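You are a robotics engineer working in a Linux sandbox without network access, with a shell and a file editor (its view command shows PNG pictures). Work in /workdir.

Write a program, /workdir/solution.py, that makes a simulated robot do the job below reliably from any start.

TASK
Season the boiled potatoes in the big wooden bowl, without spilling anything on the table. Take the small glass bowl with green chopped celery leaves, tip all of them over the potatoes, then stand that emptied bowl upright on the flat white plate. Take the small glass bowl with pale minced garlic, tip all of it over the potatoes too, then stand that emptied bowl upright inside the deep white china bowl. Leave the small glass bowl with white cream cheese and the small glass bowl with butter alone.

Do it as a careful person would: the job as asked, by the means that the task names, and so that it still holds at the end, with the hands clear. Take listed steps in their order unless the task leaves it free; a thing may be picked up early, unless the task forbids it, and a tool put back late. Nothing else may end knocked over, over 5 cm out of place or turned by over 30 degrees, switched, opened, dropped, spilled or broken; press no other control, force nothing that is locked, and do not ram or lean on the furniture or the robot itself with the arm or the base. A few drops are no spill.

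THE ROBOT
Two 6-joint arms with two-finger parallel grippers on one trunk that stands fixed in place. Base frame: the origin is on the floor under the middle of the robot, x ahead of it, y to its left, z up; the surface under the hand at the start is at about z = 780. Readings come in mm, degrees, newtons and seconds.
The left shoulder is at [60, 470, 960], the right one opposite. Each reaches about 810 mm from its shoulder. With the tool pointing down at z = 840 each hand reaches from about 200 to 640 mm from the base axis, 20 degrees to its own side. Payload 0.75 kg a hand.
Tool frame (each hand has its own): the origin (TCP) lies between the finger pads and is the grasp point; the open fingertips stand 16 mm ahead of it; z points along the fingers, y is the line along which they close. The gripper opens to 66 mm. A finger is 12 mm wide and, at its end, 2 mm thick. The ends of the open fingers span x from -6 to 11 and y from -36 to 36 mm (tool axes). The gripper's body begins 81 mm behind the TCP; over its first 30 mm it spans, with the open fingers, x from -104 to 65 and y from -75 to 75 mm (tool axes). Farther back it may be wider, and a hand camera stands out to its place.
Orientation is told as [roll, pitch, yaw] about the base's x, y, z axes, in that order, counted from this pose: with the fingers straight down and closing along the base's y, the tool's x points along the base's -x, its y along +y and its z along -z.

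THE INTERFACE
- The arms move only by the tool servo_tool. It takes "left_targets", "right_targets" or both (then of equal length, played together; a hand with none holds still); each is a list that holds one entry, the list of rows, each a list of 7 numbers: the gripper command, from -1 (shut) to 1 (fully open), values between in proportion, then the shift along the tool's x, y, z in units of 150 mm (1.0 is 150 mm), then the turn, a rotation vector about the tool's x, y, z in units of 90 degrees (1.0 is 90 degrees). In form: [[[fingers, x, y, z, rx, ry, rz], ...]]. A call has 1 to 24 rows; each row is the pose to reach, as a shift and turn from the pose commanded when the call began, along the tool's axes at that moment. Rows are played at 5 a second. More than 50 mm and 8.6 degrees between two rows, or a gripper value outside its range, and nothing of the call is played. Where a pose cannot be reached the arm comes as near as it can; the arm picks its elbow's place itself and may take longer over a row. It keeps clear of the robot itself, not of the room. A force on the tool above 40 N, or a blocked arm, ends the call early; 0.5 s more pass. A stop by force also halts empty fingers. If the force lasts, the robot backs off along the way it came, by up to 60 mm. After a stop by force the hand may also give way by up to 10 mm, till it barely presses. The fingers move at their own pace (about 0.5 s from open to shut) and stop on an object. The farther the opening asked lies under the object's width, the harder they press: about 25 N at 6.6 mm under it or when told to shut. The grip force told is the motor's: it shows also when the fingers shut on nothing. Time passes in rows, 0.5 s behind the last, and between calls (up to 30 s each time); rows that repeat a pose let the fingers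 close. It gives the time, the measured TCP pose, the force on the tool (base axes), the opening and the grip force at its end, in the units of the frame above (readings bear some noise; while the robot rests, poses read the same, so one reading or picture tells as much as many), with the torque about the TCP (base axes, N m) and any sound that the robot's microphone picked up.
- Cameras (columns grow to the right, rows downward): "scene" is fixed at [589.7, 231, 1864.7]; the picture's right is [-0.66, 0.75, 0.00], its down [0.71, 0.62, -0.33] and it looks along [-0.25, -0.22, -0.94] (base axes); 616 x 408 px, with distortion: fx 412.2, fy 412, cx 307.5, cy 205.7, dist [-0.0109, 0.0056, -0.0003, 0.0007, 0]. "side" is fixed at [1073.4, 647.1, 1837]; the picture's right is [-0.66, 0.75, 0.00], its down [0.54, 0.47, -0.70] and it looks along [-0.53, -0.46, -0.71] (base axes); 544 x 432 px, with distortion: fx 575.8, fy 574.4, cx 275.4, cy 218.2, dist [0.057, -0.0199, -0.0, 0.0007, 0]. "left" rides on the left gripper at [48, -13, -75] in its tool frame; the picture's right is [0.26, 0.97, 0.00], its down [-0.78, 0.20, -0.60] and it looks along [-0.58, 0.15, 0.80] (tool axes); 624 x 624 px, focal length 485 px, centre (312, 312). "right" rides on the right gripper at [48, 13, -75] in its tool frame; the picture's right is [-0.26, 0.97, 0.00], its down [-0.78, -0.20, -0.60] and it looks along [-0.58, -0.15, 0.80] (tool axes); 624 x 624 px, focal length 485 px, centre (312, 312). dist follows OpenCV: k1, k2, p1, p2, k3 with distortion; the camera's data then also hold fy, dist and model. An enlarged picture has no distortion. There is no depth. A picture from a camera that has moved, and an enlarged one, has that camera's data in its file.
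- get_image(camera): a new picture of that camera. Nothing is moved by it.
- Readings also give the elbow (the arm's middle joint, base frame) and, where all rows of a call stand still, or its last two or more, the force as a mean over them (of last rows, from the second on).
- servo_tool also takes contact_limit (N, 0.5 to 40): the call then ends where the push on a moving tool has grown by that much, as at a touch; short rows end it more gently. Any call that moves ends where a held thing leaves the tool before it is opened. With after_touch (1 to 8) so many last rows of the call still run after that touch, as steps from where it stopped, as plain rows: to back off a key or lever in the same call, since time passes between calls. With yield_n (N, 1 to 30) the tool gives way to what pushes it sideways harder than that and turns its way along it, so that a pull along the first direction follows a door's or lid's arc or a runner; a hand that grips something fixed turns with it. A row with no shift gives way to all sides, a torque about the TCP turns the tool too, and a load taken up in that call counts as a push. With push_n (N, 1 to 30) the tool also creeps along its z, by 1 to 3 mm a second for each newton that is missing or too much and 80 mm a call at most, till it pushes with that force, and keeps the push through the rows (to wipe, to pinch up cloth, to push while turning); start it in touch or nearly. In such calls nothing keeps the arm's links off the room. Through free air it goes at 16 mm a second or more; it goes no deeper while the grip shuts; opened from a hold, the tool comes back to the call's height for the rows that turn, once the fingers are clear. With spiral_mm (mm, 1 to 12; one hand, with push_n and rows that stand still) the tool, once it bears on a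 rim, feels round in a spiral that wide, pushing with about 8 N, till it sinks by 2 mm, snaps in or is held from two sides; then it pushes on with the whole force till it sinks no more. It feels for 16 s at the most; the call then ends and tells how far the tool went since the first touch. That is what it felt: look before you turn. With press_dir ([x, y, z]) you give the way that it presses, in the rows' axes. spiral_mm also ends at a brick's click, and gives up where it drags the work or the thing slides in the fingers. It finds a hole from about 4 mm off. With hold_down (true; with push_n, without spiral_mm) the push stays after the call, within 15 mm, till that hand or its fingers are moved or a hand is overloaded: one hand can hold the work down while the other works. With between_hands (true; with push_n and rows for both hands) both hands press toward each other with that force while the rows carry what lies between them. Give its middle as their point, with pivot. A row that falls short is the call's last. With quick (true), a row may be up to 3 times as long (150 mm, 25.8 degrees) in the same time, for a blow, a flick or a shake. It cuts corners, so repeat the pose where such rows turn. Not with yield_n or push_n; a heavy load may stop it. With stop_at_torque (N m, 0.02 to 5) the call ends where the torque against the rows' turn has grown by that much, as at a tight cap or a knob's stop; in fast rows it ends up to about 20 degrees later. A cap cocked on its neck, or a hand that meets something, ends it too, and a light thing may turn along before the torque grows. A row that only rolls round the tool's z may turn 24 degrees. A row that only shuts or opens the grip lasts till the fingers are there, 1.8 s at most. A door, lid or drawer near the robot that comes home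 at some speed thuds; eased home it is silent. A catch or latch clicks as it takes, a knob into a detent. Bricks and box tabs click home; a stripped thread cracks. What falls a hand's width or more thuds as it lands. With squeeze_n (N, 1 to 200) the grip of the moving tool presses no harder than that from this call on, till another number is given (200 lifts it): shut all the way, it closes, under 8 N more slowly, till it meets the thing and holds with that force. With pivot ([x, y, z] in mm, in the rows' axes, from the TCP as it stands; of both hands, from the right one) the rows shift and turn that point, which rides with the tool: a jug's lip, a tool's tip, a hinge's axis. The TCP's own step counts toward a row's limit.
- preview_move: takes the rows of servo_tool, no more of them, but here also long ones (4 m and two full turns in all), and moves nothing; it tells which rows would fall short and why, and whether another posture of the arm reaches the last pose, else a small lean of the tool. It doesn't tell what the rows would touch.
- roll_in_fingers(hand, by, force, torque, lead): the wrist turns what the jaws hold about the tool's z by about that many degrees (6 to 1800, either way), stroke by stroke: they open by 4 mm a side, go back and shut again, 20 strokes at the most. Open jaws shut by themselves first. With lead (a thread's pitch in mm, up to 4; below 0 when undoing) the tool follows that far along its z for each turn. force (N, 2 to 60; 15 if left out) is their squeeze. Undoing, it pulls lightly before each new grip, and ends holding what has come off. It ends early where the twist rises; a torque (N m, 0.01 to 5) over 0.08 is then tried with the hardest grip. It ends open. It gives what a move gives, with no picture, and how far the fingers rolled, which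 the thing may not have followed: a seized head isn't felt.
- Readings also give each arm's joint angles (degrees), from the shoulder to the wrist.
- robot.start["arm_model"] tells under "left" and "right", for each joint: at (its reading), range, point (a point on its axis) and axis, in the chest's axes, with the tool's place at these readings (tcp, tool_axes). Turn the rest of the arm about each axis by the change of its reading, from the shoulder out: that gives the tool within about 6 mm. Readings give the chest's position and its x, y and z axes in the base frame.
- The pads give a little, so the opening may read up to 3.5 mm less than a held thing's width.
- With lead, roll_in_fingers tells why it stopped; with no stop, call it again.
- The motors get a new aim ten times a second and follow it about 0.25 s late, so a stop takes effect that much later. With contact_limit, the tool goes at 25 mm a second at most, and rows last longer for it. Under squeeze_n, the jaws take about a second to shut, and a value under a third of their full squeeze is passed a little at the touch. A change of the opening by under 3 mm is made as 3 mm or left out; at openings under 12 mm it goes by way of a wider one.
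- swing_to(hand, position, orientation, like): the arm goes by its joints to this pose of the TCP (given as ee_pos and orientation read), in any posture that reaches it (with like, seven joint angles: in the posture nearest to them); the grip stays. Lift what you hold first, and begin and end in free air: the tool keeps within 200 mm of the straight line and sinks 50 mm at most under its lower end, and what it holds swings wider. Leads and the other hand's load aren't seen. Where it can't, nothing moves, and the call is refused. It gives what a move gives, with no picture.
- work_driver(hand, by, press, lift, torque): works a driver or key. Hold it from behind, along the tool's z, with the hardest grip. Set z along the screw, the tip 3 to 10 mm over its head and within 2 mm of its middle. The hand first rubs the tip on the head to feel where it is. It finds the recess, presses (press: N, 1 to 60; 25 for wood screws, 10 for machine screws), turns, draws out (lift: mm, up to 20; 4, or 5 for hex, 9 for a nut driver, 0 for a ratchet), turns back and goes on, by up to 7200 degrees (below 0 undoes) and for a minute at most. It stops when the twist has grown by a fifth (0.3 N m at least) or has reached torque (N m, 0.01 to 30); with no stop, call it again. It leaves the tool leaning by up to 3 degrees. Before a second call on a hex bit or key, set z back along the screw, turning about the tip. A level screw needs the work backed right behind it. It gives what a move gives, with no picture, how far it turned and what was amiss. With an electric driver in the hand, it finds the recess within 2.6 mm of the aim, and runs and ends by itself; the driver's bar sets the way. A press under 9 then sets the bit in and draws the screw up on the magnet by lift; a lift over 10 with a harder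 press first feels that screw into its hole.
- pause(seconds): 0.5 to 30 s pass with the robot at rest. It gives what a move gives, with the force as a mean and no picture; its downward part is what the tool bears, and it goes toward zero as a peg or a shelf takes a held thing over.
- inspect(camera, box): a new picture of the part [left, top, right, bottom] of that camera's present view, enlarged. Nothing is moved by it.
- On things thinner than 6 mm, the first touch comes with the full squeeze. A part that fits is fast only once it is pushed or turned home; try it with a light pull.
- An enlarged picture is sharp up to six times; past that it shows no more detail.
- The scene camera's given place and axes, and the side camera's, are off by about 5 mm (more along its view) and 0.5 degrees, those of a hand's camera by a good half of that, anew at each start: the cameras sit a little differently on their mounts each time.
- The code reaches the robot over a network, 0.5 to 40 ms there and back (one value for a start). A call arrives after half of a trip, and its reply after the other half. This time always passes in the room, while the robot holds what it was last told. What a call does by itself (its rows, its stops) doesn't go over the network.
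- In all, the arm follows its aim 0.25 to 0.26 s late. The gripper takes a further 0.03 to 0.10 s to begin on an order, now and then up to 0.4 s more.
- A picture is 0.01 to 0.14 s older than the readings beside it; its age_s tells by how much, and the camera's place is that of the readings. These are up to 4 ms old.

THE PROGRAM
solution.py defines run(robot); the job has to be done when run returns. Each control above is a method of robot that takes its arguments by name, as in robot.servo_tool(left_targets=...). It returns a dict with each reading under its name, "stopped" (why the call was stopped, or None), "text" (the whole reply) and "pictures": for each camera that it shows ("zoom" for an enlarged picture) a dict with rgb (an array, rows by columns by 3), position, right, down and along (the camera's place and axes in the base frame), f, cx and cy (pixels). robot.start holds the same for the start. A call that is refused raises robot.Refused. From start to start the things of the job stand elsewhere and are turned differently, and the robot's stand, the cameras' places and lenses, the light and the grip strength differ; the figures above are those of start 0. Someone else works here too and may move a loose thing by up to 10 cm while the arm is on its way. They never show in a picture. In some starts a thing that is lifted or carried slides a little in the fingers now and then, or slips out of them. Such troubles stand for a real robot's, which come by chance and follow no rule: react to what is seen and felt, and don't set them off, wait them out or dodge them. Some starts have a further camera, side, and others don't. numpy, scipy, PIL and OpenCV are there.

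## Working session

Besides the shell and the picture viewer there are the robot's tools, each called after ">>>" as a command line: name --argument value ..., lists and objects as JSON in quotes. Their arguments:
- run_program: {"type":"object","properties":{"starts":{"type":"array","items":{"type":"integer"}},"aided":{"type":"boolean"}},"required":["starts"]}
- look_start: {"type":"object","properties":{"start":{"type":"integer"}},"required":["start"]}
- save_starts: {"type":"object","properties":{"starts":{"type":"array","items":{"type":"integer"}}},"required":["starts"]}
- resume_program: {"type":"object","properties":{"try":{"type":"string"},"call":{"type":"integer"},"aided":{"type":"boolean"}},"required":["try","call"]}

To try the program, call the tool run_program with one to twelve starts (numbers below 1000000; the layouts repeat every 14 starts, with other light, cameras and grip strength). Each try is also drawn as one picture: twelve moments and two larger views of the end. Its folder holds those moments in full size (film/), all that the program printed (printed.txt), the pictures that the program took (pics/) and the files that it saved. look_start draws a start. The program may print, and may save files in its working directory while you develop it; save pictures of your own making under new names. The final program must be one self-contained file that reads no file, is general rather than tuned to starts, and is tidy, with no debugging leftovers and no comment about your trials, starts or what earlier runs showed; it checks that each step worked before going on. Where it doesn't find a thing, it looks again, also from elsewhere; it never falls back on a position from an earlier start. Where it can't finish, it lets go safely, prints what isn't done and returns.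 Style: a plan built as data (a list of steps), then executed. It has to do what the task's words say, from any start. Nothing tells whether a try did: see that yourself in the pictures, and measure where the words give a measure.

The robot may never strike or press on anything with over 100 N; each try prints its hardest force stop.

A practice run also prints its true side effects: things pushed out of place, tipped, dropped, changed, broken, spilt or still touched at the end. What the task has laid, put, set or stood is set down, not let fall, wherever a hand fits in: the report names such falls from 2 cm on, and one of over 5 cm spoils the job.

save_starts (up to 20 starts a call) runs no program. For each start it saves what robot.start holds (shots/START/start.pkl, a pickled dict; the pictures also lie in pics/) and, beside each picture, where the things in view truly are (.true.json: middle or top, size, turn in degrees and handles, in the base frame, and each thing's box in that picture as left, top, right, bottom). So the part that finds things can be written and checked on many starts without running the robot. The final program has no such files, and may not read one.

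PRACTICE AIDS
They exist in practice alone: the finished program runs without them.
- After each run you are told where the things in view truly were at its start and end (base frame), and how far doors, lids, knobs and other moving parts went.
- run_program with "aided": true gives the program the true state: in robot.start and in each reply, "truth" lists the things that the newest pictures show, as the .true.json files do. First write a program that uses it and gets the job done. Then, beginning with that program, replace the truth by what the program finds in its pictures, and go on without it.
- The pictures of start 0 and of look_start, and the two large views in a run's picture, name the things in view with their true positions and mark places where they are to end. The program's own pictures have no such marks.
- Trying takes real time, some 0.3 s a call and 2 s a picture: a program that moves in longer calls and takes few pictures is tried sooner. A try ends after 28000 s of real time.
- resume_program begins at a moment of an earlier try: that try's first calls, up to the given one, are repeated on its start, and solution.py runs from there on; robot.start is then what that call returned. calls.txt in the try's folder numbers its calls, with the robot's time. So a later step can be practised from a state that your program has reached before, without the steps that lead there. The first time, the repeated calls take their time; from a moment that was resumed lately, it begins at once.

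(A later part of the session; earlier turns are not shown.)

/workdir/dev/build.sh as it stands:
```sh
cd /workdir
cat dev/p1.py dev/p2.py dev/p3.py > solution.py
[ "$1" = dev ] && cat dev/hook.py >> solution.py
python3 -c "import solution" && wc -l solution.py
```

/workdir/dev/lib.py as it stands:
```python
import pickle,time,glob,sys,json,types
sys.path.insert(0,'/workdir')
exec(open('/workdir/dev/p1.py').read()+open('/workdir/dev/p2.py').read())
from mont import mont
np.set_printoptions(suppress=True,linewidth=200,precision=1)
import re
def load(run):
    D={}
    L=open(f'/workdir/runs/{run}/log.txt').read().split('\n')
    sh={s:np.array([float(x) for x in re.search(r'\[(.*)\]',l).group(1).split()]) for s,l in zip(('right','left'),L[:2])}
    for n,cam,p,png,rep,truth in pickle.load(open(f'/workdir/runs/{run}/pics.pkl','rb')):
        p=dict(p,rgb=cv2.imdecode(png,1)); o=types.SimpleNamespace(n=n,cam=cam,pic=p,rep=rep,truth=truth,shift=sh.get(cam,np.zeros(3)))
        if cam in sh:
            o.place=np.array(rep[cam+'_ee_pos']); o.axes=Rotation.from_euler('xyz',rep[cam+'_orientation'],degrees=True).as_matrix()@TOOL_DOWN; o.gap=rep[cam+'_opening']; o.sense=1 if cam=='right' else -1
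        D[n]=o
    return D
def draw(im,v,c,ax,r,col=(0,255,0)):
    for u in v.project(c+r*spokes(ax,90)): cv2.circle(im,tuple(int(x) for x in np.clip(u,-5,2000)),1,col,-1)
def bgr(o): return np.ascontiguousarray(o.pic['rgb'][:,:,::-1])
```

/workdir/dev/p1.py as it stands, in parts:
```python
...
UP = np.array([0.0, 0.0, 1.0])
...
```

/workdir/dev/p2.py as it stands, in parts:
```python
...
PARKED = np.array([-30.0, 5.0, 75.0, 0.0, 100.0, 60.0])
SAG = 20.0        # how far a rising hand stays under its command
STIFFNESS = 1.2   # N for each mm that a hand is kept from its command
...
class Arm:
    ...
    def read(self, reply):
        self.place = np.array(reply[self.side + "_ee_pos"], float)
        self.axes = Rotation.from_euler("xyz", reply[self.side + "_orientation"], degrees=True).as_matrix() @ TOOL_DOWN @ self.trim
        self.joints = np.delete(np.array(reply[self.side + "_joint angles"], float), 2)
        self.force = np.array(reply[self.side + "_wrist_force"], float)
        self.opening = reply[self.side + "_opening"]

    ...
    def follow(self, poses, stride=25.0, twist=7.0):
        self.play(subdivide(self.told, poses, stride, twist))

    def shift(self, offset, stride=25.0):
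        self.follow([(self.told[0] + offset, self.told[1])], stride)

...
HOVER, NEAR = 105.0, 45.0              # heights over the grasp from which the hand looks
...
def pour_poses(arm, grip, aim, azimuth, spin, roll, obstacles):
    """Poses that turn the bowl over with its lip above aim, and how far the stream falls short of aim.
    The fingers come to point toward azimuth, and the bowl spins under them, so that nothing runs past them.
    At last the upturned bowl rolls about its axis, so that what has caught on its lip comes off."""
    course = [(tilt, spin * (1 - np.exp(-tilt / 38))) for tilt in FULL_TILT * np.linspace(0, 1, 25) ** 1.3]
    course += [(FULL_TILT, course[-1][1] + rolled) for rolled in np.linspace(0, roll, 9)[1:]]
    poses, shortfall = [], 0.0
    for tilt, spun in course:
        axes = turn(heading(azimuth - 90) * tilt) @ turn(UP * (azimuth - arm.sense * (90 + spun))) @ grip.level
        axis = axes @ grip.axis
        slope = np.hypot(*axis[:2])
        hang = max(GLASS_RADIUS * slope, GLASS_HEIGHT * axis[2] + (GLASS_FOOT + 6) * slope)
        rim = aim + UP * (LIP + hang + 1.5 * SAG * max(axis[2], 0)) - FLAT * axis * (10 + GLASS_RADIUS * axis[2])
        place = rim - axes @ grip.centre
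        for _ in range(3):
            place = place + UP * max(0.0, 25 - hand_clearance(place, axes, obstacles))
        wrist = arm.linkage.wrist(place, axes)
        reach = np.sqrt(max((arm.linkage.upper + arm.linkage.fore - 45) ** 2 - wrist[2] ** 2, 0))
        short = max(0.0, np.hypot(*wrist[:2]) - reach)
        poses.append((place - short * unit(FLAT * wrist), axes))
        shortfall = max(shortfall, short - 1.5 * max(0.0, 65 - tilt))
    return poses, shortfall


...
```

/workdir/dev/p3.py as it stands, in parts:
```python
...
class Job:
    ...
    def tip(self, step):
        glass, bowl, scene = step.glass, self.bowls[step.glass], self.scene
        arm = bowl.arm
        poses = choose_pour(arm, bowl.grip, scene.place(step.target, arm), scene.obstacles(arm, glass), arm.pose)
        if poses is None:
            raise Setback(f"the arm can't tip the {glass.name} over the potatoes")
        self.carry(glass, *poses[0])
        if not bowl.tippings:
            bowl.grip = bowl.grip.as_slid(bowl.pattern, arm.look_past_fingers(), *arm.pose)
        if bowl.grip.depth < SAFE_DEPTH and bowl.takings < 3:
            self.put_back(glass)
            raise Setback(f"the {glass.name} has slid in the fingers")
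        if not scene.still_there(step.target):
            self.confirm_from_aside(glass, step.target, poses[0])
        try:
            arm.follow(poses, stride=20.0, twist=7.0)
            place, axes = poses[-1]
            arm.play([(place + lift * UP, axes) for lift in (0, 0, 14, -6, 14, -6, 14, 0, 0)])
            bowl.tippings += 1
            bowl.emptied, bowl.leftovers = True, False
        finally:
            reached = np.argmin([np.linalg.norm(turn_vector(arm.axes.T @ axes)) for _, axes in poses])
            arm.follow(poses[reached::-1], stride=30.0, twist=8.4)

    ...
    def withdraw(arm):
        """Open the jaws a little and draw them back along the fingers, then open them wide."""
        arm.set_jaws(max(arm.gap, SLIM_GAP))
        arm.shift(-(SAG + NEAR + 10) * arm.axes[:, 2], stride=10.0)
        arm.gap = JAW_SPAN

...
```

```bash
cd /workdir && cp dev/p2.py dev/p2_078.py && cp dev/p3.py dev/p3_078.py && python3 - <<'E'
import re
p=open('dev/p2.py').read()
p=p.replace("SAG = 20.0        # how far a rising hand stays under its command","SAG = 30.0        # how far a rising hand stays under its command")
p=p.replace("LIP + hang + 1.5 * SAG * max(axis[2], 0)","LIP + hang + SAG * max(axis[2], 0)")
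open('dev/p2.py','w').write(p)
p=open('dev/p3.py').read()
p=p.replace("arm.shift(-(SAG + NEAR + 10) * arm.axes[:, 2], stride=10.0)","arm.shift(-(SAG + NEAR) * arm.axes[:, 2], stride=10.0)")
p=p.replace("arm.follow(poses[reached::-1], stride=30.0, twist=8.4)","arm.follow([(place + SAG * UP, axes) for place, axes in poses[reached::-1]], stride=30.0, twist=8.4)")
open('dev/p3.py','w').write(p)
E
grep -n SAG dev/p?.py; sh dev/build.sh dev
```

```text
dev/p2.py:5:SAG = 30.0        # how far a rising hand stays under its command
dev/p2.py:283:        rim = aim + UP * (LIP + hang + SAG * max(axis[2], 0)) - FLAT * axis * (10 + GLASS_RADIUS * axis[2])
dev/p3.py:248:        height = carry_height(start, end, self.scene.obstacles(arm, glass)) + SAG
dev/p3.py:297:            arm.follow([(place + SAG * UP, axes) for place, axes in poses[reached::-1]], stride=30.0, twist=8.4)
dev/p3.py:365:        arm.shift(-(SAG + NEAR) * arm.axes[:, 2], stride=10.0)
1186 solution.py
```

>>> run_program --starts '[105,104,106,108,109,111]' --aided true

```text
start 105: the program ran to its end; ended at 168 s after 104 calls; force stops 0; side effects: none; picture: runs/080_start105/film.png
truly, at the start (base frame, mm): small glass bowl middle [600.0, -230.0, 801.0], turned -90.0 degrees; wooden bowl middle [580.0, 0.0, 822.0], turned -90.0 degrees; side plate middle [445.0, -240.0, 790.0], turned -90.0 degrees; small glass bowl middle [588.0, 363.0, 801.0], turned -141.0 degrees; serving dish middle [407.0, 279.0, 814.0], turned -162.0 degrees; serving spoon middle [484.0, -4.0, 845.0], turned -134.0 degrees; potato piece middle [507.0, 11.0, 798.0], turned -89.0 degrees; potato piece middle [531.0, -2.0, 815.0], turned -97.0 degrees; potato piece middle [570.0, 45.0, 814.0], turned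 -86.0 degrees; potato piece middle [523.0, -19.0, 798.0], turned -93.0 degrees; potato piece middle [552.0, 24.0, 797.0], turned -91.0 degrees; potato piece middle [563.0, 0.0, 811.0], turned -85.0 degrees; potato piece middle [584.0, 22.0, 809.0], turned -97.0 degrees; potato piece middle [601.0, 69.0, 803.0], turned -92.0 degrees
truly, at the end (base frame, mm): small glass bowl middle [433.0, -258.0, 807.0], turned -84.0 degrees; wooden bowl middle [580.0, 0.0, 822.0], turned -90.0 degrees; side plate middle [445.0, -240.0, 790.0], turned -90.0 degrees; small glass bowl middle [420.0, 290.0, 810.0], turned -163.0 degrees; serving dish middle [410.0, 287.0, 814.0], turned -162.0 degrees; teaspoon middle [670.0, 700.0, 787.0], turned -78.0 degrees; dish cloth middle [651.0, -701.0, 769.0], its own corners [[484.0, -573.0, 769.0], [521.0, -857.0, 769.0], [809.0, -825.0, 769.0], [771.0, -540.0, 770.0]], 100% lying open
truly, parts that move: kitchen scale tare button slides from 0 (shut) to 2 (open) mm: -0 at the start, -0 to -0 on the way, -0 at the end
Both bowls are emptied over the potatoes and stand in their places.

start 104: the program ran to its end; ended at 174 s after 104 calls; force stops 0; side effects: none; picture: runs/080_start104/film.png
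truly, at the start (base frame, mm): small glass bowl middle [550.0, -180.0, 801.0], turned -90.0 degrees; wooden bowl middle [530.0, 50.0, 822.0], turned -90.0 degrees; side plate middle [395.0, -190.0, 790.0], turned -90.0 degrees; small glass bowl middle [534.0, 372.0, 801.0], turned -26.0 degrees; serving dish middle [361.0, 325.0, 814.0], turned -64.0 degrees; serving spoon middle [434.0, 46.0, 845.0], turned -134.0 degrees; potato piece middle [487.0, -10.0, 800.0], turned -90.0 degrees; potato piece middle [481.0, 47.0, 815.0], turned -97.0 degrees; potato piece middle [473.0, 30.0, 798.0], turned -93.0 degrees; potato piece middle [457.0, 61.0, 798.0], turned -89.0 degrees; potato piece middle [504.0, -25.0, 801.0], turned -92.0 degrees; potato piece middle [509.0, 10.0, 814.0], turned -89.0 degrees; potato piece middle [494.0, 12.0, 794.0], turned -98.0 degrees; potato piece middle [471.0, 75.0, 795.0], turned -89.0 degrees; potato piece middle [531.0, -11.0, 814.0], turned -83.0 degrees; potato piece middle [498.0, 28.0, 794.0], turned -89.0 degrees
truly, at the end (base frame, mm): small glass bowl middle [392.0, -190.0, 807.0], turned -71.0 degrees; wooden bowl middle [530.0, 50.0, 822.0], turned -90.0 degrees; side plate middle [395.0, -190.0, 790.0], turned -90.0 degrees; small glass bowl middle [358.0, 323.0, 809.0], turned -52.0 degrees; serving dish middle [355.0, 330.0, 814.0], turned -63.0 degrees; dish cloth middle [601.0, -651.0, 769.0], its own corners [[434.0, -523.0, 769.0], [471.0, -808.0, 769.0], [759.0, -775.0, 769.0], [721.0, -490.0, 770.0]], 100% lying open; teaspoon middle [620.0, 750.0, 787.0], turned -78.0 degrees
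Both bowls are emptied over the potatoes and stand in their places.

start 106: the program ran to its end; ended at 170 s after 101 calls; force stops 0; side effects: none; picture: runs/080_start106/film.png
truly, at the start (base frame, mm): small glass bowl middle [600.0, -180.0, 801.0], turned -90.0 degrees; wooden bowl middle [580.0, 50.0, 822.0], turned -90.0 degrees; side plate middle [445.0, -190.0, 790.0], turned -90.0 degrees; small glass bowl middle [593.0, 293.0, 801.0], turned -13.0 degrees; serving dish middle [410.0, 364.0, 814.0], turned 73.0 degrees; serving spoon middle [484.0, 46.0, 845.0], turned -134.0 degrees; potato piece middle [507.0, 61.0, 798.0], turned -89.0 degrees; potato piece middle [521.0, 75.0, 795.0], turned -89.0 degrees; potato piece middle [537.0, -9.0, 800.0], turned -90.0 degrees; potato piece middle [531.0, 48.0, 815.0], turned -97.0 degrees; potato piece middle [523.0, 31.0, 798.0], turned -93.0 degrees; potato piece middle [554.0, -25.0, 801.0], turned -92.0 degrees; potato piece middle [570.0, 95.0, 814.0], turned -86.0 degrees; potato piece middle [559.0, 10.0, 814.0], turned -89.0 degrees; potato piece middle [544.0, 12.0, 794.0], turned -98.0 degrees; potato piece middle [552.0, 74.0, 797.0], turned -91.0 degrees
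truly, at the end (base frame, mm): small glass bowl middle [443.0, -184.0, 807.0], turned -81.0 degrees; wooden bowl middle [580.0, 50.0, 822.0], turned -90.0 degrees; side plate middle [445.0, -190.0, 790.0], turned -90.0 degrees; small glass bowl middle [408.0, 356.0, 809.0], turned -29.0 degrees; serving dish middle [405.0, 364.0, 814.0], turned 76.0 degrees; dish cloth middle [651.0, -651.0, 769.0], its own corners [[484.0, -523.0, 769.0], [521.0, -807.0, 769.0], [809.0, -775.0, 769.0], [771.0, -490.0, 770.0]], 100% lying open
Both bowls are emptied over the potatoes and stand in their places.

start 108: the program ran to its end; ended at 167 s after 99 calls; force stops 0; side effects: none; picture: runs/080_start108/film.png
truly, at the start (base frame, mm): small glass bowl middle [600.0, -230.0, 801.0], turned -90.0 degrees; wooden bowl middle [580.0, 0.0, 822.0], turned -90.0 degrees; side plate middle [426.0, -287.0, 790.0], turned -102.0 degrees; small glass bowl middle [584.0, 313.0, 801.0], turned 74.0 degrees; serving dish middle [417.0, 321.0, 814.0], turned 1.0 degrees; serving spoon middle [484.0, -4.0, 845.0], turned -134.0 degrees; potato piece middle [507.0, 11.0, 798.0], turned -89.0 degrees; potato piece middle [521.0, 25.0, 795.0], turned -89.0 degrees; potato piece middle [531.0, -2.0, 815.0], turned -97.0 degrees; potato piece middle [570.0, 45.0, 814.0], turned -86.0 degrees; potato piece middle [523.0, -19.0, 798.0], turned -93.0 degrees; potato piece middle [552.0, 24.0, 797.0], turned -91.0 degrees; potato piece middle [563.0, 0.0, 811.0], turned -85.0 degrees; potato piece middle [578.0, 42.0, 796.0], turned -89.0 degrees; potato piece middle [584.0, 22.0, 809.0], turned -97.0 degrees; potato piece middle [601.0, 69.0, 803.0], turned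 -92.0 degrees
truly, at the end (base frame, mm): small glass bowl middle [426.0, -286.0, 807.0], turned -77.0 degrees; wooden bowl middle [580.0, 0.0, 822.0], turned -90.0 degrees; side plate middle [426.0, -287.0, 790.0], turned -102.0 degrees; small glass bowl middle [425.0, 324.0, 809.0], turned 80.0 degrees; serving dish middle [416.0, 324.0, 814.0], turned 5.0 degrees; dish cloth middle [651.0, -701.0, 769.0], its own corners [[484.0, -573.0, 769.0], [521.0, -857.0, 769.0], [809.0, -825.0, 769.0], [771.0, -540.0, 770.0]], 100% lying open
Both bowls are emptied over the potatoes and stand in their places.

start 109: the program ran to its end; ended at 172 s after 105 calls; force stops 0; side effects: none; picture: runs/080_start109/film.png
truly, at the start (base frame, mm): small glass bowl middle [600.0, -180.0, 801.0], turned -90.0 degrees; wooden bowl middle [580.0, 50.0, 822.0], turned -90.0 degrees; side plate middle [445.0, -190.0, 790.0], turned -90.0 degrees; small glass bowl middle [590.0, 359.0, 801.0], turned -176.0 degrees; serving dish middle [428.0, 317.0, 814.0], turned -56.0 degrees; serving spoon middle [484.0, 46.0, 845.0], turned -134.0 degrees; potato piece middle [507.0, 61.0, 798.0], turned -89.0 degrees; potato piece middle [531.0, 48.0, 815.0], turned -97.0 degrees; potato piece middle [521.0, 75.0, 795.0], turned -89.0 degrees; potato piece middle [523.0, 31.0, 798.0], turned -93.0 degrees; potato piece middle [570.0, 95.0, 814.0], turned -86.0 degrees; potato piece middle [552.0, 74.0, 797.0], turned -91.0 degrees; potato piece middle [563.0, 50.0, 811.0], turned -85.0 degrees; potato piece middle [537.0, -9.0, 800.0], turned -90.0 degrees; potato piece middle [559.0, 10.0, 814.0], turned -89.0 degrees; potato piece middle [548.0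, 29.0, 794.0], turned -89.0 degrees
truly, at the end (base frame, mm): small glass bowl middle [450.0, -202.0, 807.0], turned -84.0 degrees; wooden bowl middle [580.0, 50.0, 822.0], turned -90.0 degrees; side plate middle [445.0, -190.0, 790.0], turned -90.0 degrees; small glass bowl middle [431.0, 311.0, 809.0], turned 173.0 degrees; serving dish middle [425.0, 317.0, 814.0], turned -56.0 degrees; dish cloth middle [651.0, -651.0, 769.0], its own corners [[484.0, -523.0, 769.0], [521.0, -807.0, 769.0], [809.0, -775.0, 769.0], [771.0, -490.0, 770.0]], 100% lying open; teaspoon middle [670.0, 750.0, 787.0], turned -78.0 degrees
truly, parts that move: kitchen scale tare button slides from 0 (shut) to 2 (open) mm: -0 at the start, -0 to -0 on the way, -0 at the end
Both bowls are emptied over the potatoes and stand in their places.

start 111: the program ran to its end; ended at 170 s after 104 calls; force stops 0; side effects: none; picture: runs/080_start111/film.png
truly, at the start (base frame, mm): small glass bowl middle [600.0, -180.0, 801.0], turned -90.0 degrees; wooden bowl middle [580.0, 50.0, 822.0], turned -90.0 degrees; side plate middle [425.0, -238.0, 790.0], turned -100.0 degrees; small glass bowl middle [590.0, 264.0, 801.0], turned -170.0 degrees; serving dish middle [426.0, 400.0, 814.0], turned -78.0 degrees; serving spoon middle [484.0, 46.0, 845.0], turned -134.0 degrees; potato piece middle [507.0, 61.0, 798.0], turned -89.0 degrees; dish cloth middle [651.0, -651.0, 769.0], its own corners [[484.0, -523.0, 769.0], [521.0, -808.0, 769.0], [809.0, -775.0, 769.0], [771.0, -490.0, 770.0]], 100% lying open; potato piece middle [531.0, 47.0, 815.0], turned -97.0 degrees
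truly, at the end (base frame, mm): small glass bowl middle [425.0, -245.0, 807.0], turned -78.0 degrees; wooden bowl middle [580.0, 50.0, 822.0], turned -90.0 degrees; side plate middle [425.0, -238.0, 790.0], turned -99.0 degrees; small glass bowl middle [429.0, 401.0, 809.0], turned 177.0 degrees; serving dish middle [421.0, 404.0, 814.0], turned -76.0 degrees; dish cloth middle [651.0, -651.0, 769.0], its own corners [[484.0, -523.0, 769.0], [521.0, -808.0, 769.0], [809.0, -775.0, 769.0], [771.0, -490.0, 770.0]], 100% lying open; teaspoon middle [670.0, 750.0, 787.0], turned -78.0 degrees
Both bowls are emptied over the potatoes and stand in their places.
```

```bash
cd /workdir && cat dev/stray.py dev/specks.py | head -90; python3 dev/specks.py runs/080_* ; python3 dev/stray.py runs/080_*
```

```text
exec(open('/workdir/dev/lib.py').read())
def pic(f):
    j=json.load(open(f[:-4]+'.json')); j['rgb']=cv2.imread(f)[:,:,::-1]
    return j
ims=[]
for run in sys.argv[1:]:
    F=sorted(glob.glob(f'/workdir/runs/{run}/pics/*_scene.png')); a,b=View(pic(F[1])),View(pic(F[-1]))
    sc,w=match_vessel(b,WOOD,np.array([480,20,WOOD.rim_z]),520)
    c=at_height(w,TABLE)+[-20,20,0]
    A,B=[v.plan(c,400,1.4)[1][130:-110].transpose(1,0,2)[::1] if 0 else v.plan(c,400,1.4)[1][:,110:-110] for v in (a,b)]
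    A=A*B.mean((0,1))/A.mean((0,1))
    d=np.abs(cv2.GaussianBlur(np.sqrt(A+5)-np.sqrt(B+5),(0,0),1.5)-cv2.GaussianBlur(np.sqrt(A+5)-np.sqrt(B+5),(0,0),8)).max(-1)
    im=(255*(B/255.)**0.8).astype(np.uint8)[:,:,::-1].copy()
    e=cv2.dilate((d>0.55).astype(np.uint8),np.ones((9,9),np.uint8)); cs,_=cv2.findContours(e,cv2.RETR_EXTERNAL,cv2.CHAIN_APPROX_SIMPLE); cv2.drawContours(im,cs,-1,(255,0,255),1)
    cv2.putText(im,run[9:],(5,18),0,0.6,(0,0,255),2); ims.append(im)
cv2.imwrite('/workdir/tmp/a.png',mont(ims,6))
exec(open('/workdir/dev/lib.py').read())
def pic(f):
    j=json.load(open(f[:-4]+'.json')); j['rgb']=cv2.imread(f)[:,:,::-1]
    return j
def green(I):
    t=np.log(cv2.GaussianBlur(I,(0,0),1.2)+6); y=t[...,1]-t[...,2]-np.maximum(t[...,0]-t[...,1],0)
    return y-cv2.GaussianBlur(y,(0,0),7)
ims=[]
for run in sys.argv[1:]:
    F=sorted(glob.glob(f'/workdir/runs/{run}/pics/*_scene.png')); a,b=View(pic(F[1])),View(pic(F[-1]))
    sc,w=match_vessel(a,WOOD,np.array([480,20,WOOD.rim_z]),520)
    c=at_height(w,TABLE)+[70,-90,0]
    g,B,valid=b.plan(c,330,1.5); A=a.plan(c,330,1.5)[1]
    d=green(B)-np.maximum(cv2.dilate(green(A),np.ones((3,3))),0)
    wood=cv2.dilate(cv2.morphologyEx(colour_mask('brown',A,a.white).astype(np.uint8),cv2.MORPH_OPEN,np.ones((5,5))),np.ones((7,7)))>0
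    ok=valid&~wood&(apart(g,w)>150)&(cv2.erode(B.mean(-1),np.ones((15,15)))>35)&(g[...,1]>w[1]-405)&(g[...,0]>w[0]-235)
    n,lab,st,ce=cv2.connectedComponentsWithStats(((d>0.07)&ok).astype(np.uint8))
    found=[]
    for i in range(1,n):
        x,y=ce[i].astype(int); s=d[lab==i].max()
        if st[i,4]>=4 and st[i,4]<70 and s>0.085:
            found.append(((g[y,x]-w)[:2].round().tolist(),round(float(s),2)))
            P=[np.pad(I,((20,20),(20,20),(0,0)))[y:y+40,x:x+40] for I in (A,B)]
            im=cv2.resize((255*(np.hstack(P)/255.)**0.8).astype(np.uint8)[:,:,::-1],None,fx=2.5,fy=2.5); cv2.putText(im,run.replace('start',''),(2,12),0,0.45,(0,0,255),1); ims.append(im)
    print(run,found)
if ims: cv2.imwrite('/workdir/tmp/a.png',mont(ims,6))Traceback (most recent call last):
  File "/workdir/dev/specks.py", line 10, in <module>
    F=sorted(glob.glob(f'/workdir/runs/{run}/pics/*_scene.png')); a,b=View(pic(F[1])),View(pic(F[-1]))
                                                                               ~^^^
IndexError: list index out of range
Traceback (most recent call last):
  File "/workdir/dev/stray.py", line 7, in <module>
    F=sorted(glob.glob(f'/workdir/runs/{run}/pics/*_scene.png')); a,b=View(pic(F[1])),View(pic(F[-1]))
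                                                                               ~^^^
IndexError: list index out of range
```

```bash
cd /workdir && R=$(cd runs; ls -d 080_*); python3 dev/specks.py $R ; python3 dev/stray.py $R; for r in $R; do echo "--- $r"; awk '/== tip/{f=1} /== stand/{f=0} f' runs/$r/log.txt | grep -E '^  #[0-9]+ [lr] ' | cut -c1-170; done | head -70
```

```text
080_start104 []
080_start105 []
080_start106 []
080_start108 []
080_start109 []
080_start111 []
--- 080_start104
  #24 r n17 [454.7 -50.3 958.7] lag [ 1.4 -0.8  7.3] [ 0.1 -0.4 -0.3] F [1.9 1.8 4.8] gap 3.0 q [  42.   36.   57.   13.   72. -134.] res 5.7 t 40
  #29 r n57 [ 522.6   15.7 1014.1] lag [-1.7  1.4  1.3] [-0.1  0.2 -0.3] F [-17.8 -10.7   6.8] gap 2.7 q [ 36.  58.  64. 140.  77. -52.] res 3.5 t 54
  #30 r n9 [ 523.3   15.9 1013.5] lag [-1.   1.6  0.7] [0.  0.3 0. ] F [-8.5 -4.5  4.2] gap 2.7 q [ 36.  58.  63. 140.  77. -52.] res 2.1 t 56
  #32 r n43 [452.7 -47.4 957.2] lag [ -0.6   2.1 -24.2] [-1.4  1.9 -0.4] F [ 1.4  2.7 -7.9] gap 2.7 q [  43.   39.   52.   13.   77. -132.] res -15.4 t 66
  #70 l n19 [495.  107.  952.8] lag [-0.6  2.8  0.5] [0.2 0.2 0.1] F [-19.8  15.3  -6.2] gap 3.8 q [  35.   36.   59.   14.   74. -144.] res -2.3 t 119
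  #75 l n61 [ 495.4   66.8 1029.7] lag [  4.4  -1.9 -22.3] [ 1.   2.1 -0.1] F [ 14.   -8.9 -12.9] gap 3.4 q [  36.   44.   95.  158.   90. -119.] res -16.5 t 133
  #76 l n9 [ 494.8   66.5 1039.8] lag [  3.8  -2.2 -12.2] [ 0.9  1.7 -0.1] F [ 4.3 -1.9 -4.5] gap 3.4 q [  36.   43.   95.  158.   89. -119.] res -8.0 t 135
  #78 l n46 [494.8 103.  982. ] lag [-0.8 -1.2 -0.3] [-0.   0.   0.3] F [-15.1   9.9  -4.4] gap 3.8 q [  35.   36.   53.   14.   79. -142.] res -2.0 t 146
--- 080_start105
  #23 r n18 [499.  -99.4 948.7] lag [ 1.7 -3.5 -2.7] [-1.4 -0.4 -0.4] F [4.2 2.  4.8] gap 3.2 q [  35.   39.   54.   15.   76. -134.] res 0.7 t 36
  #28 r n57 [ 570.4  -42.6 1002.9] lag [ -1.4   0.  -10.4] [-1.7  0.1 -0.1] F [-19.2 -11.2   5.8] gap 3.2 q [ 30.  56.  70. 143.  76. -55.] res -2.8 t 50
  #29 r n9 [ 570.9  -41.9 1001.6] lag [ -0.9   0.7 -11.7] [-1.8  0.7  0.3] F [-15.9  -9.4   6.2] gap 3.2 q [ 30.  56.  70. 143.  76. -54.] res -3.3 t 52
  #31 r n43 [496.  -97.8 959.1] lag [ -1.3  -1.9 -22.3] [-2.2  1.1 -0. ] F [-9.6 -5.2 -6.8] gap 3.2 q [  35.   40.   50.   15.   81. -133.] res -14.0 t 62
  #69 l n19 [497.6  94.8 948.6] lag [0.9 1.6 0.5] [0.3 0.3 0.2] F [-14.9  12.5  -2.8] gap 3.5 q [  37.   39.   53.   10.   76. -132.] res -0.9 t 113
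  #74 l n57 [ 574.1   35.2 1009.9] lag [-0.3 -1.8  0.3] [0.1 0.3 0.3] F [-18.9  11.8   4.7] gap 3.5 q [ 30.  62.  59. 142.  79. -53.] res 2.1 t 126
  #75 l n9 [ 575.    34.4 1008.5] lag [ 0.6 -2.6 -1.1] [ 0.5  0.7 -0.1] F [-16.5   8.2   6.3] gap 3.5 q [ 30.  62.  59. 142.  78. -52.] res 2.1 t 129
  #77 l n43 [497.8  91.3 957.6] lag [  1.1  -1.9 -20.5] [1.  1.7 0.1] F [ 15.  -13.   -0.9] gap 3.5 q [  38.   42.   47.   10.   82. -131.] res -10.6 t 139
--- 080_start106
  #23 r n19 [469.2 -64.8 958.4] lag [ 1.2 -0.9  6.5] [ 0.4 -0.3 -0.3] F [3.9 1.6 4.7] gap 2.5 q [  40.   35.   60.   13.   69. -134.] res 5.2 t 40
  #28 r n57 [ 550.1    9.2 1012.2] lag [ 0.6  1.8 -0.5] [-0.3  0.4 -0.2] F [-19.6 -12.4   6.1] gap 2.5 q [ 34.  61.  57. 138.  73. -50.] res 2.3 t 53
  #29 r n9 [ 549.4    9.1 1010.6] lag [-0.1  1.7 -2.1] [-0.2  0.7  0.3] F [-19.7 -12.6   6.1] gap 2.5 q [ 34.  61.  57. 137.  74. -49.] res 1.5 t 55
  #31 r n43 [467.1 -63.7 958.4] lag [ -0.9   0.2 -23.5] [-1.5  1.9 -0.1] F [ 4.3  4.3 -6.7] gap 2.5 q [  41.   37.   56.   13.   74. -133.] res -14.6 t 65
  #67 l n15 [509.7 114.  951.7] lag [-0.7  2.1 -0. ] [0.3 0.4 0.5] F [-18.1  13.9  -4.2] gap 3.2 q [  35.   34.   62.   11.   67. -134.] res -1.8 t 115
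  #72 l n57 [ 578.8   77.5 1035.4] lag [-0.7 -1.7 -1.3] [0.2 0.5 0.3] F [-20.6   8.5   5.1] gap 2.5 q [ 24.  59.  58. 130.  84. -23.] res 1.5 t 129
  #73 l n9 [ 580.2   77.1 1038.3] lag [ 0.7 -2.1  1.6] [0.1 0.5 0. ] F [-7.6  3.1  4.1] gap 2.5 q [ 24.  59.  56. 130.  84. -22.] res 2.5 t 131
  #75 l n45 [510.6 110.1 959.8] lag [  0.2  -1.8 -21.9] [1.1 1.7 0.2] F [ 21.1 -14.9  -0.4] gap 2.5 q [  35.   36.   57.   11.   72. -133.] res -11.1 t 141
--- 080_start108
  #23 r n17 [ 497.  -100.1  948.8] lag [ 0.8 -3.6 -6.1] [-1.7 -0.  -0.3] F [3.6 1.7 3.9] gap 2.5 q [  35.   38.   56.   16.   75. -135.] res -1.4 t 37
  #28 r n57 [ 571.5  -42.8 1003.6] lag [ -1.   -0.1 -11.2] [-1.7  0.3 -0.2] F [-17.5  -9.    5.3] gap 2.5 q [ 30.  55.  70. 142.  75. -54.] res -3.4 t 50
  #29 r n9 [ 574.3  -41.6 1002.4] lag [  1.8   1.1 -12.4] [-1.7  0.8  0.1] F [-16.8  -9.5   5.9] gap 2.5 q [ 30.  56.  69. 142.  75. -53.] res -3.8 t 53
  #31 r n42 [496.  -97.6 963.2] lag [ -0.2  -1.1 -21.7] [-2.1  1.1 -0.5] F [-9.4 -5.2 -7.5] gap 2.5 q [  35.   39.   51.   15.   80. -133.] res -14.0 t 62
  #66 l n18 [495.   98.6 954.2] lag [-1.5  3.2  2.3] [0.1 0.4 0.4] F [-17.   13.3  -3.3] gap 3.0 q [  37.   38.   55.   11.   76. -132.] res -0.2 t 114
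  #71 l n57 [ 569.1   40.2 1014.4] lag [-1.2 -2.2  0.8] [-0.   0.3  0.2] F [-19.5  10.5   7.1] gap 2.5 q [ 30.  59.  63. 142.  79. -53.] res 3.4 t 127
  #72 l n9 [ 570.6   41.1 1013. ] lag [ 0.3 -1.3 -0.6] [ 0.2  0.7 -0.1] F [-18.6  10.    6.8] gap 2.5 q [ 30.  59.  63. 142.  79. -53.] res 2.6 t 129
  #74 l n43 [496.1  94.4 956.6] lag [ -0.4  -1.  -25.3] [1.5 2.2 0.1] F [ 8.8 -7.5 -5.6] gap 2.5 q [  37.   41.   48.   11.   81. -131.] res -15.0 t 139
--- 080_start109
  #24 r n18 [477.8 -72.2 945.7] lag [ 3.3 -3.4 -2.4] [-1.5 -0.4 -0.5] F [4.9 2.5 4.7] gap 3.5 q [  40.   39.   55.   10.   74. -132.] res 0.8 t 39
  #29 r n57 [556.4   2.4 997.6] lag [  0.8   1.8 -12. ] [-1.6  0.3 -0.3] F [-20.6 -12.6   6.8] gap 3.5 q [ 33.  63.  56. 140.  75. -52.] res -3.1 t 52
  #30 r n9 [556.7   1.8 998.6] lag [  1.1   1.2 -11. ] [-1.4  0.2  0.1] F [-4.  -1.6  4. ] gap 3.5 q [ 33.  63.  56. 140.  75. -51.] res -3.8 t 55
  #32 r n44 [475.1 -70.1 946.6] lag [  0.6  -1.3 -31.5] [-3.2  1.8 -0.5] F [-2.1  0.1 -8.6] gap 3.5 q [  40.   41.   50.   10.   79. -131.] res -19.3 t 65
  #69 l n18 [516.5 122.  953.9] lag [0.7 3.1 2.4] [-0.1  0.7  0.4] F [-16.6  11.7  -3.5] gap 2.8 q [  34.   37.   57.   10.   73. -133.] res -0.3 t 117
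  #74 l n57 [ 586.5   82.1 1037. ] lag [-2.1 -2.4  1. ] [-0.2  0.5  0.2] F [-24.4  10.3   5.3] gap 2.4 q [ 24.  60.  57. 134.  84. -24.] res 2.7 t 131
  #75 l n9 [ 590.6   82.3 1035.3] lag [ 2.  -2.2 -0.7] [-0.1  0.8 -0.2] F [-13.4   5.    4.7] gap 2.4 q [ 24.  61.  55. 134.  84. -23.] res 1.6 t 133
  #77 l n45 [517.6 117.2 960.5] lag [  1.8  -1.7 -21. ] [0.7 1.6 0. ] F [ 24.5 -18.1   1.6] gap 2.4 q [  34.   39.   52.   10.   77. -132.] res -9.8 t 143
--- 080_start111
  #23 r n19 [476.  -70.8 945.3] lag [ 2.4 -3.  -3.3] [-1.4 -0.6 -0.2] F [2.7 1.5 4.2] gap 2.9 q [  40.   37.   58.   12.   71. -134.] res 0.1 t 38
  #28 r n57 [555.6   4.2 998.1] lag [  1.    2.5 -11.3] [-1.9  0.1 -0.4] F [-18.7 -10.5   6. ] gap 2.8 q [ 33.  62.  58. 139.  74. -51.] res -3.2 t 52
  #29 r n9 [554.6   4.  998.4] lag [ -0.    2.3 -11. ] [-1.9  0.2  0. ] F [-9.5 -5.6  5.8] gap 2.8 q [ 33.  62.  57. 138.  74. -51.] res -3.1 t 54
  #31 r n43 [473.3 -68.3 944.4] lag [ -0.3  -0.5 -34.2] [-2.9  1.6 -0.2] F [ 6.2  7.2 -6.9] gap 2.8 q [  40.   40.   54.   12.   76. -132.] res -20.0 t 64
  #70 l n16 [513.9 126.2 950. ] lag [0.  0.7 0.3] [0.2 0.2 0.2] F [-20.2  12.7  -4.9] gap 3.2 q [  31.   38.   57.   17.   75. -144.] res -1.9 t 115
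  #75 l n61 [ 545.4   69.1 1025.9] lag [  5.4  -1.8 -26.3] [ 1.2  2.5 -0.1] F [ 12.   -6.8 -10.4] gap 2.8 q [  34.   49.   85.  162.   84. -118.] res -17.5 t 129
  #76 l n9 [ 543.6   69.3 1038.7] lag [  3.6  -1.6 -13.5] [0.6 1.7 0.1] F [ 8.3 -5.2 -3.9] gap 2.8 q [  34.   47.   86.  162.   84. -118.] res -8.4 t 132
  #78 l n46 [513.4 125.2 968.8] lag [ -0.5  -0.3 -10.9] [0.6 1.2 0.6] F [-12.4   6.8  -7.3] gap 2.8 q [  31.   38.   52.   17.   80. -142.] res -8.5 t 142
```

View /workdir/tmp/a.png

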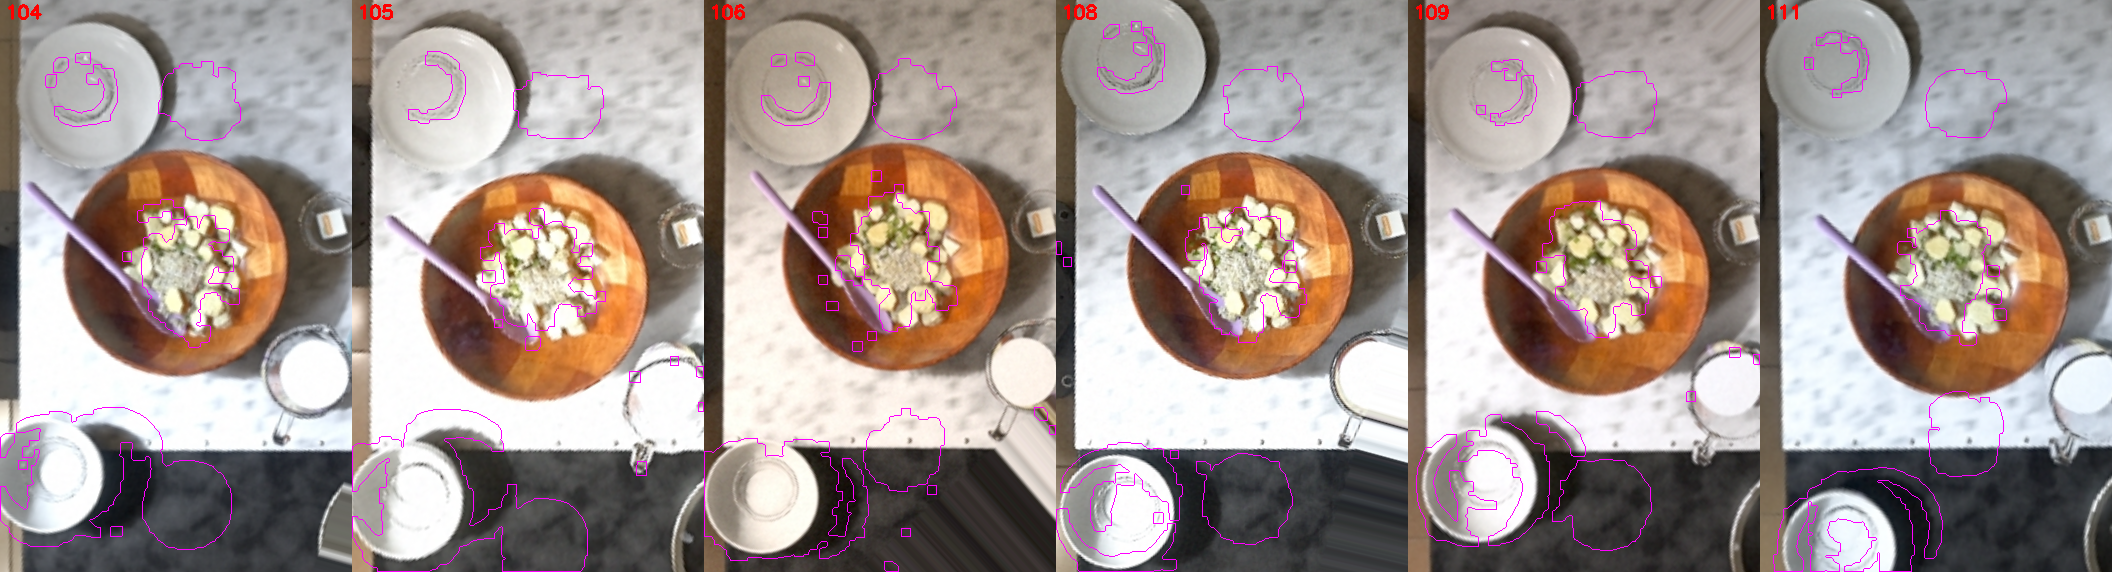

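```bash
cd /workdir && sh dev/build.sh && cp solution.py dev/final_081.py && grep -n "open(\|pickle\|truth" solution.py
```

```text
1129 solution.py
```

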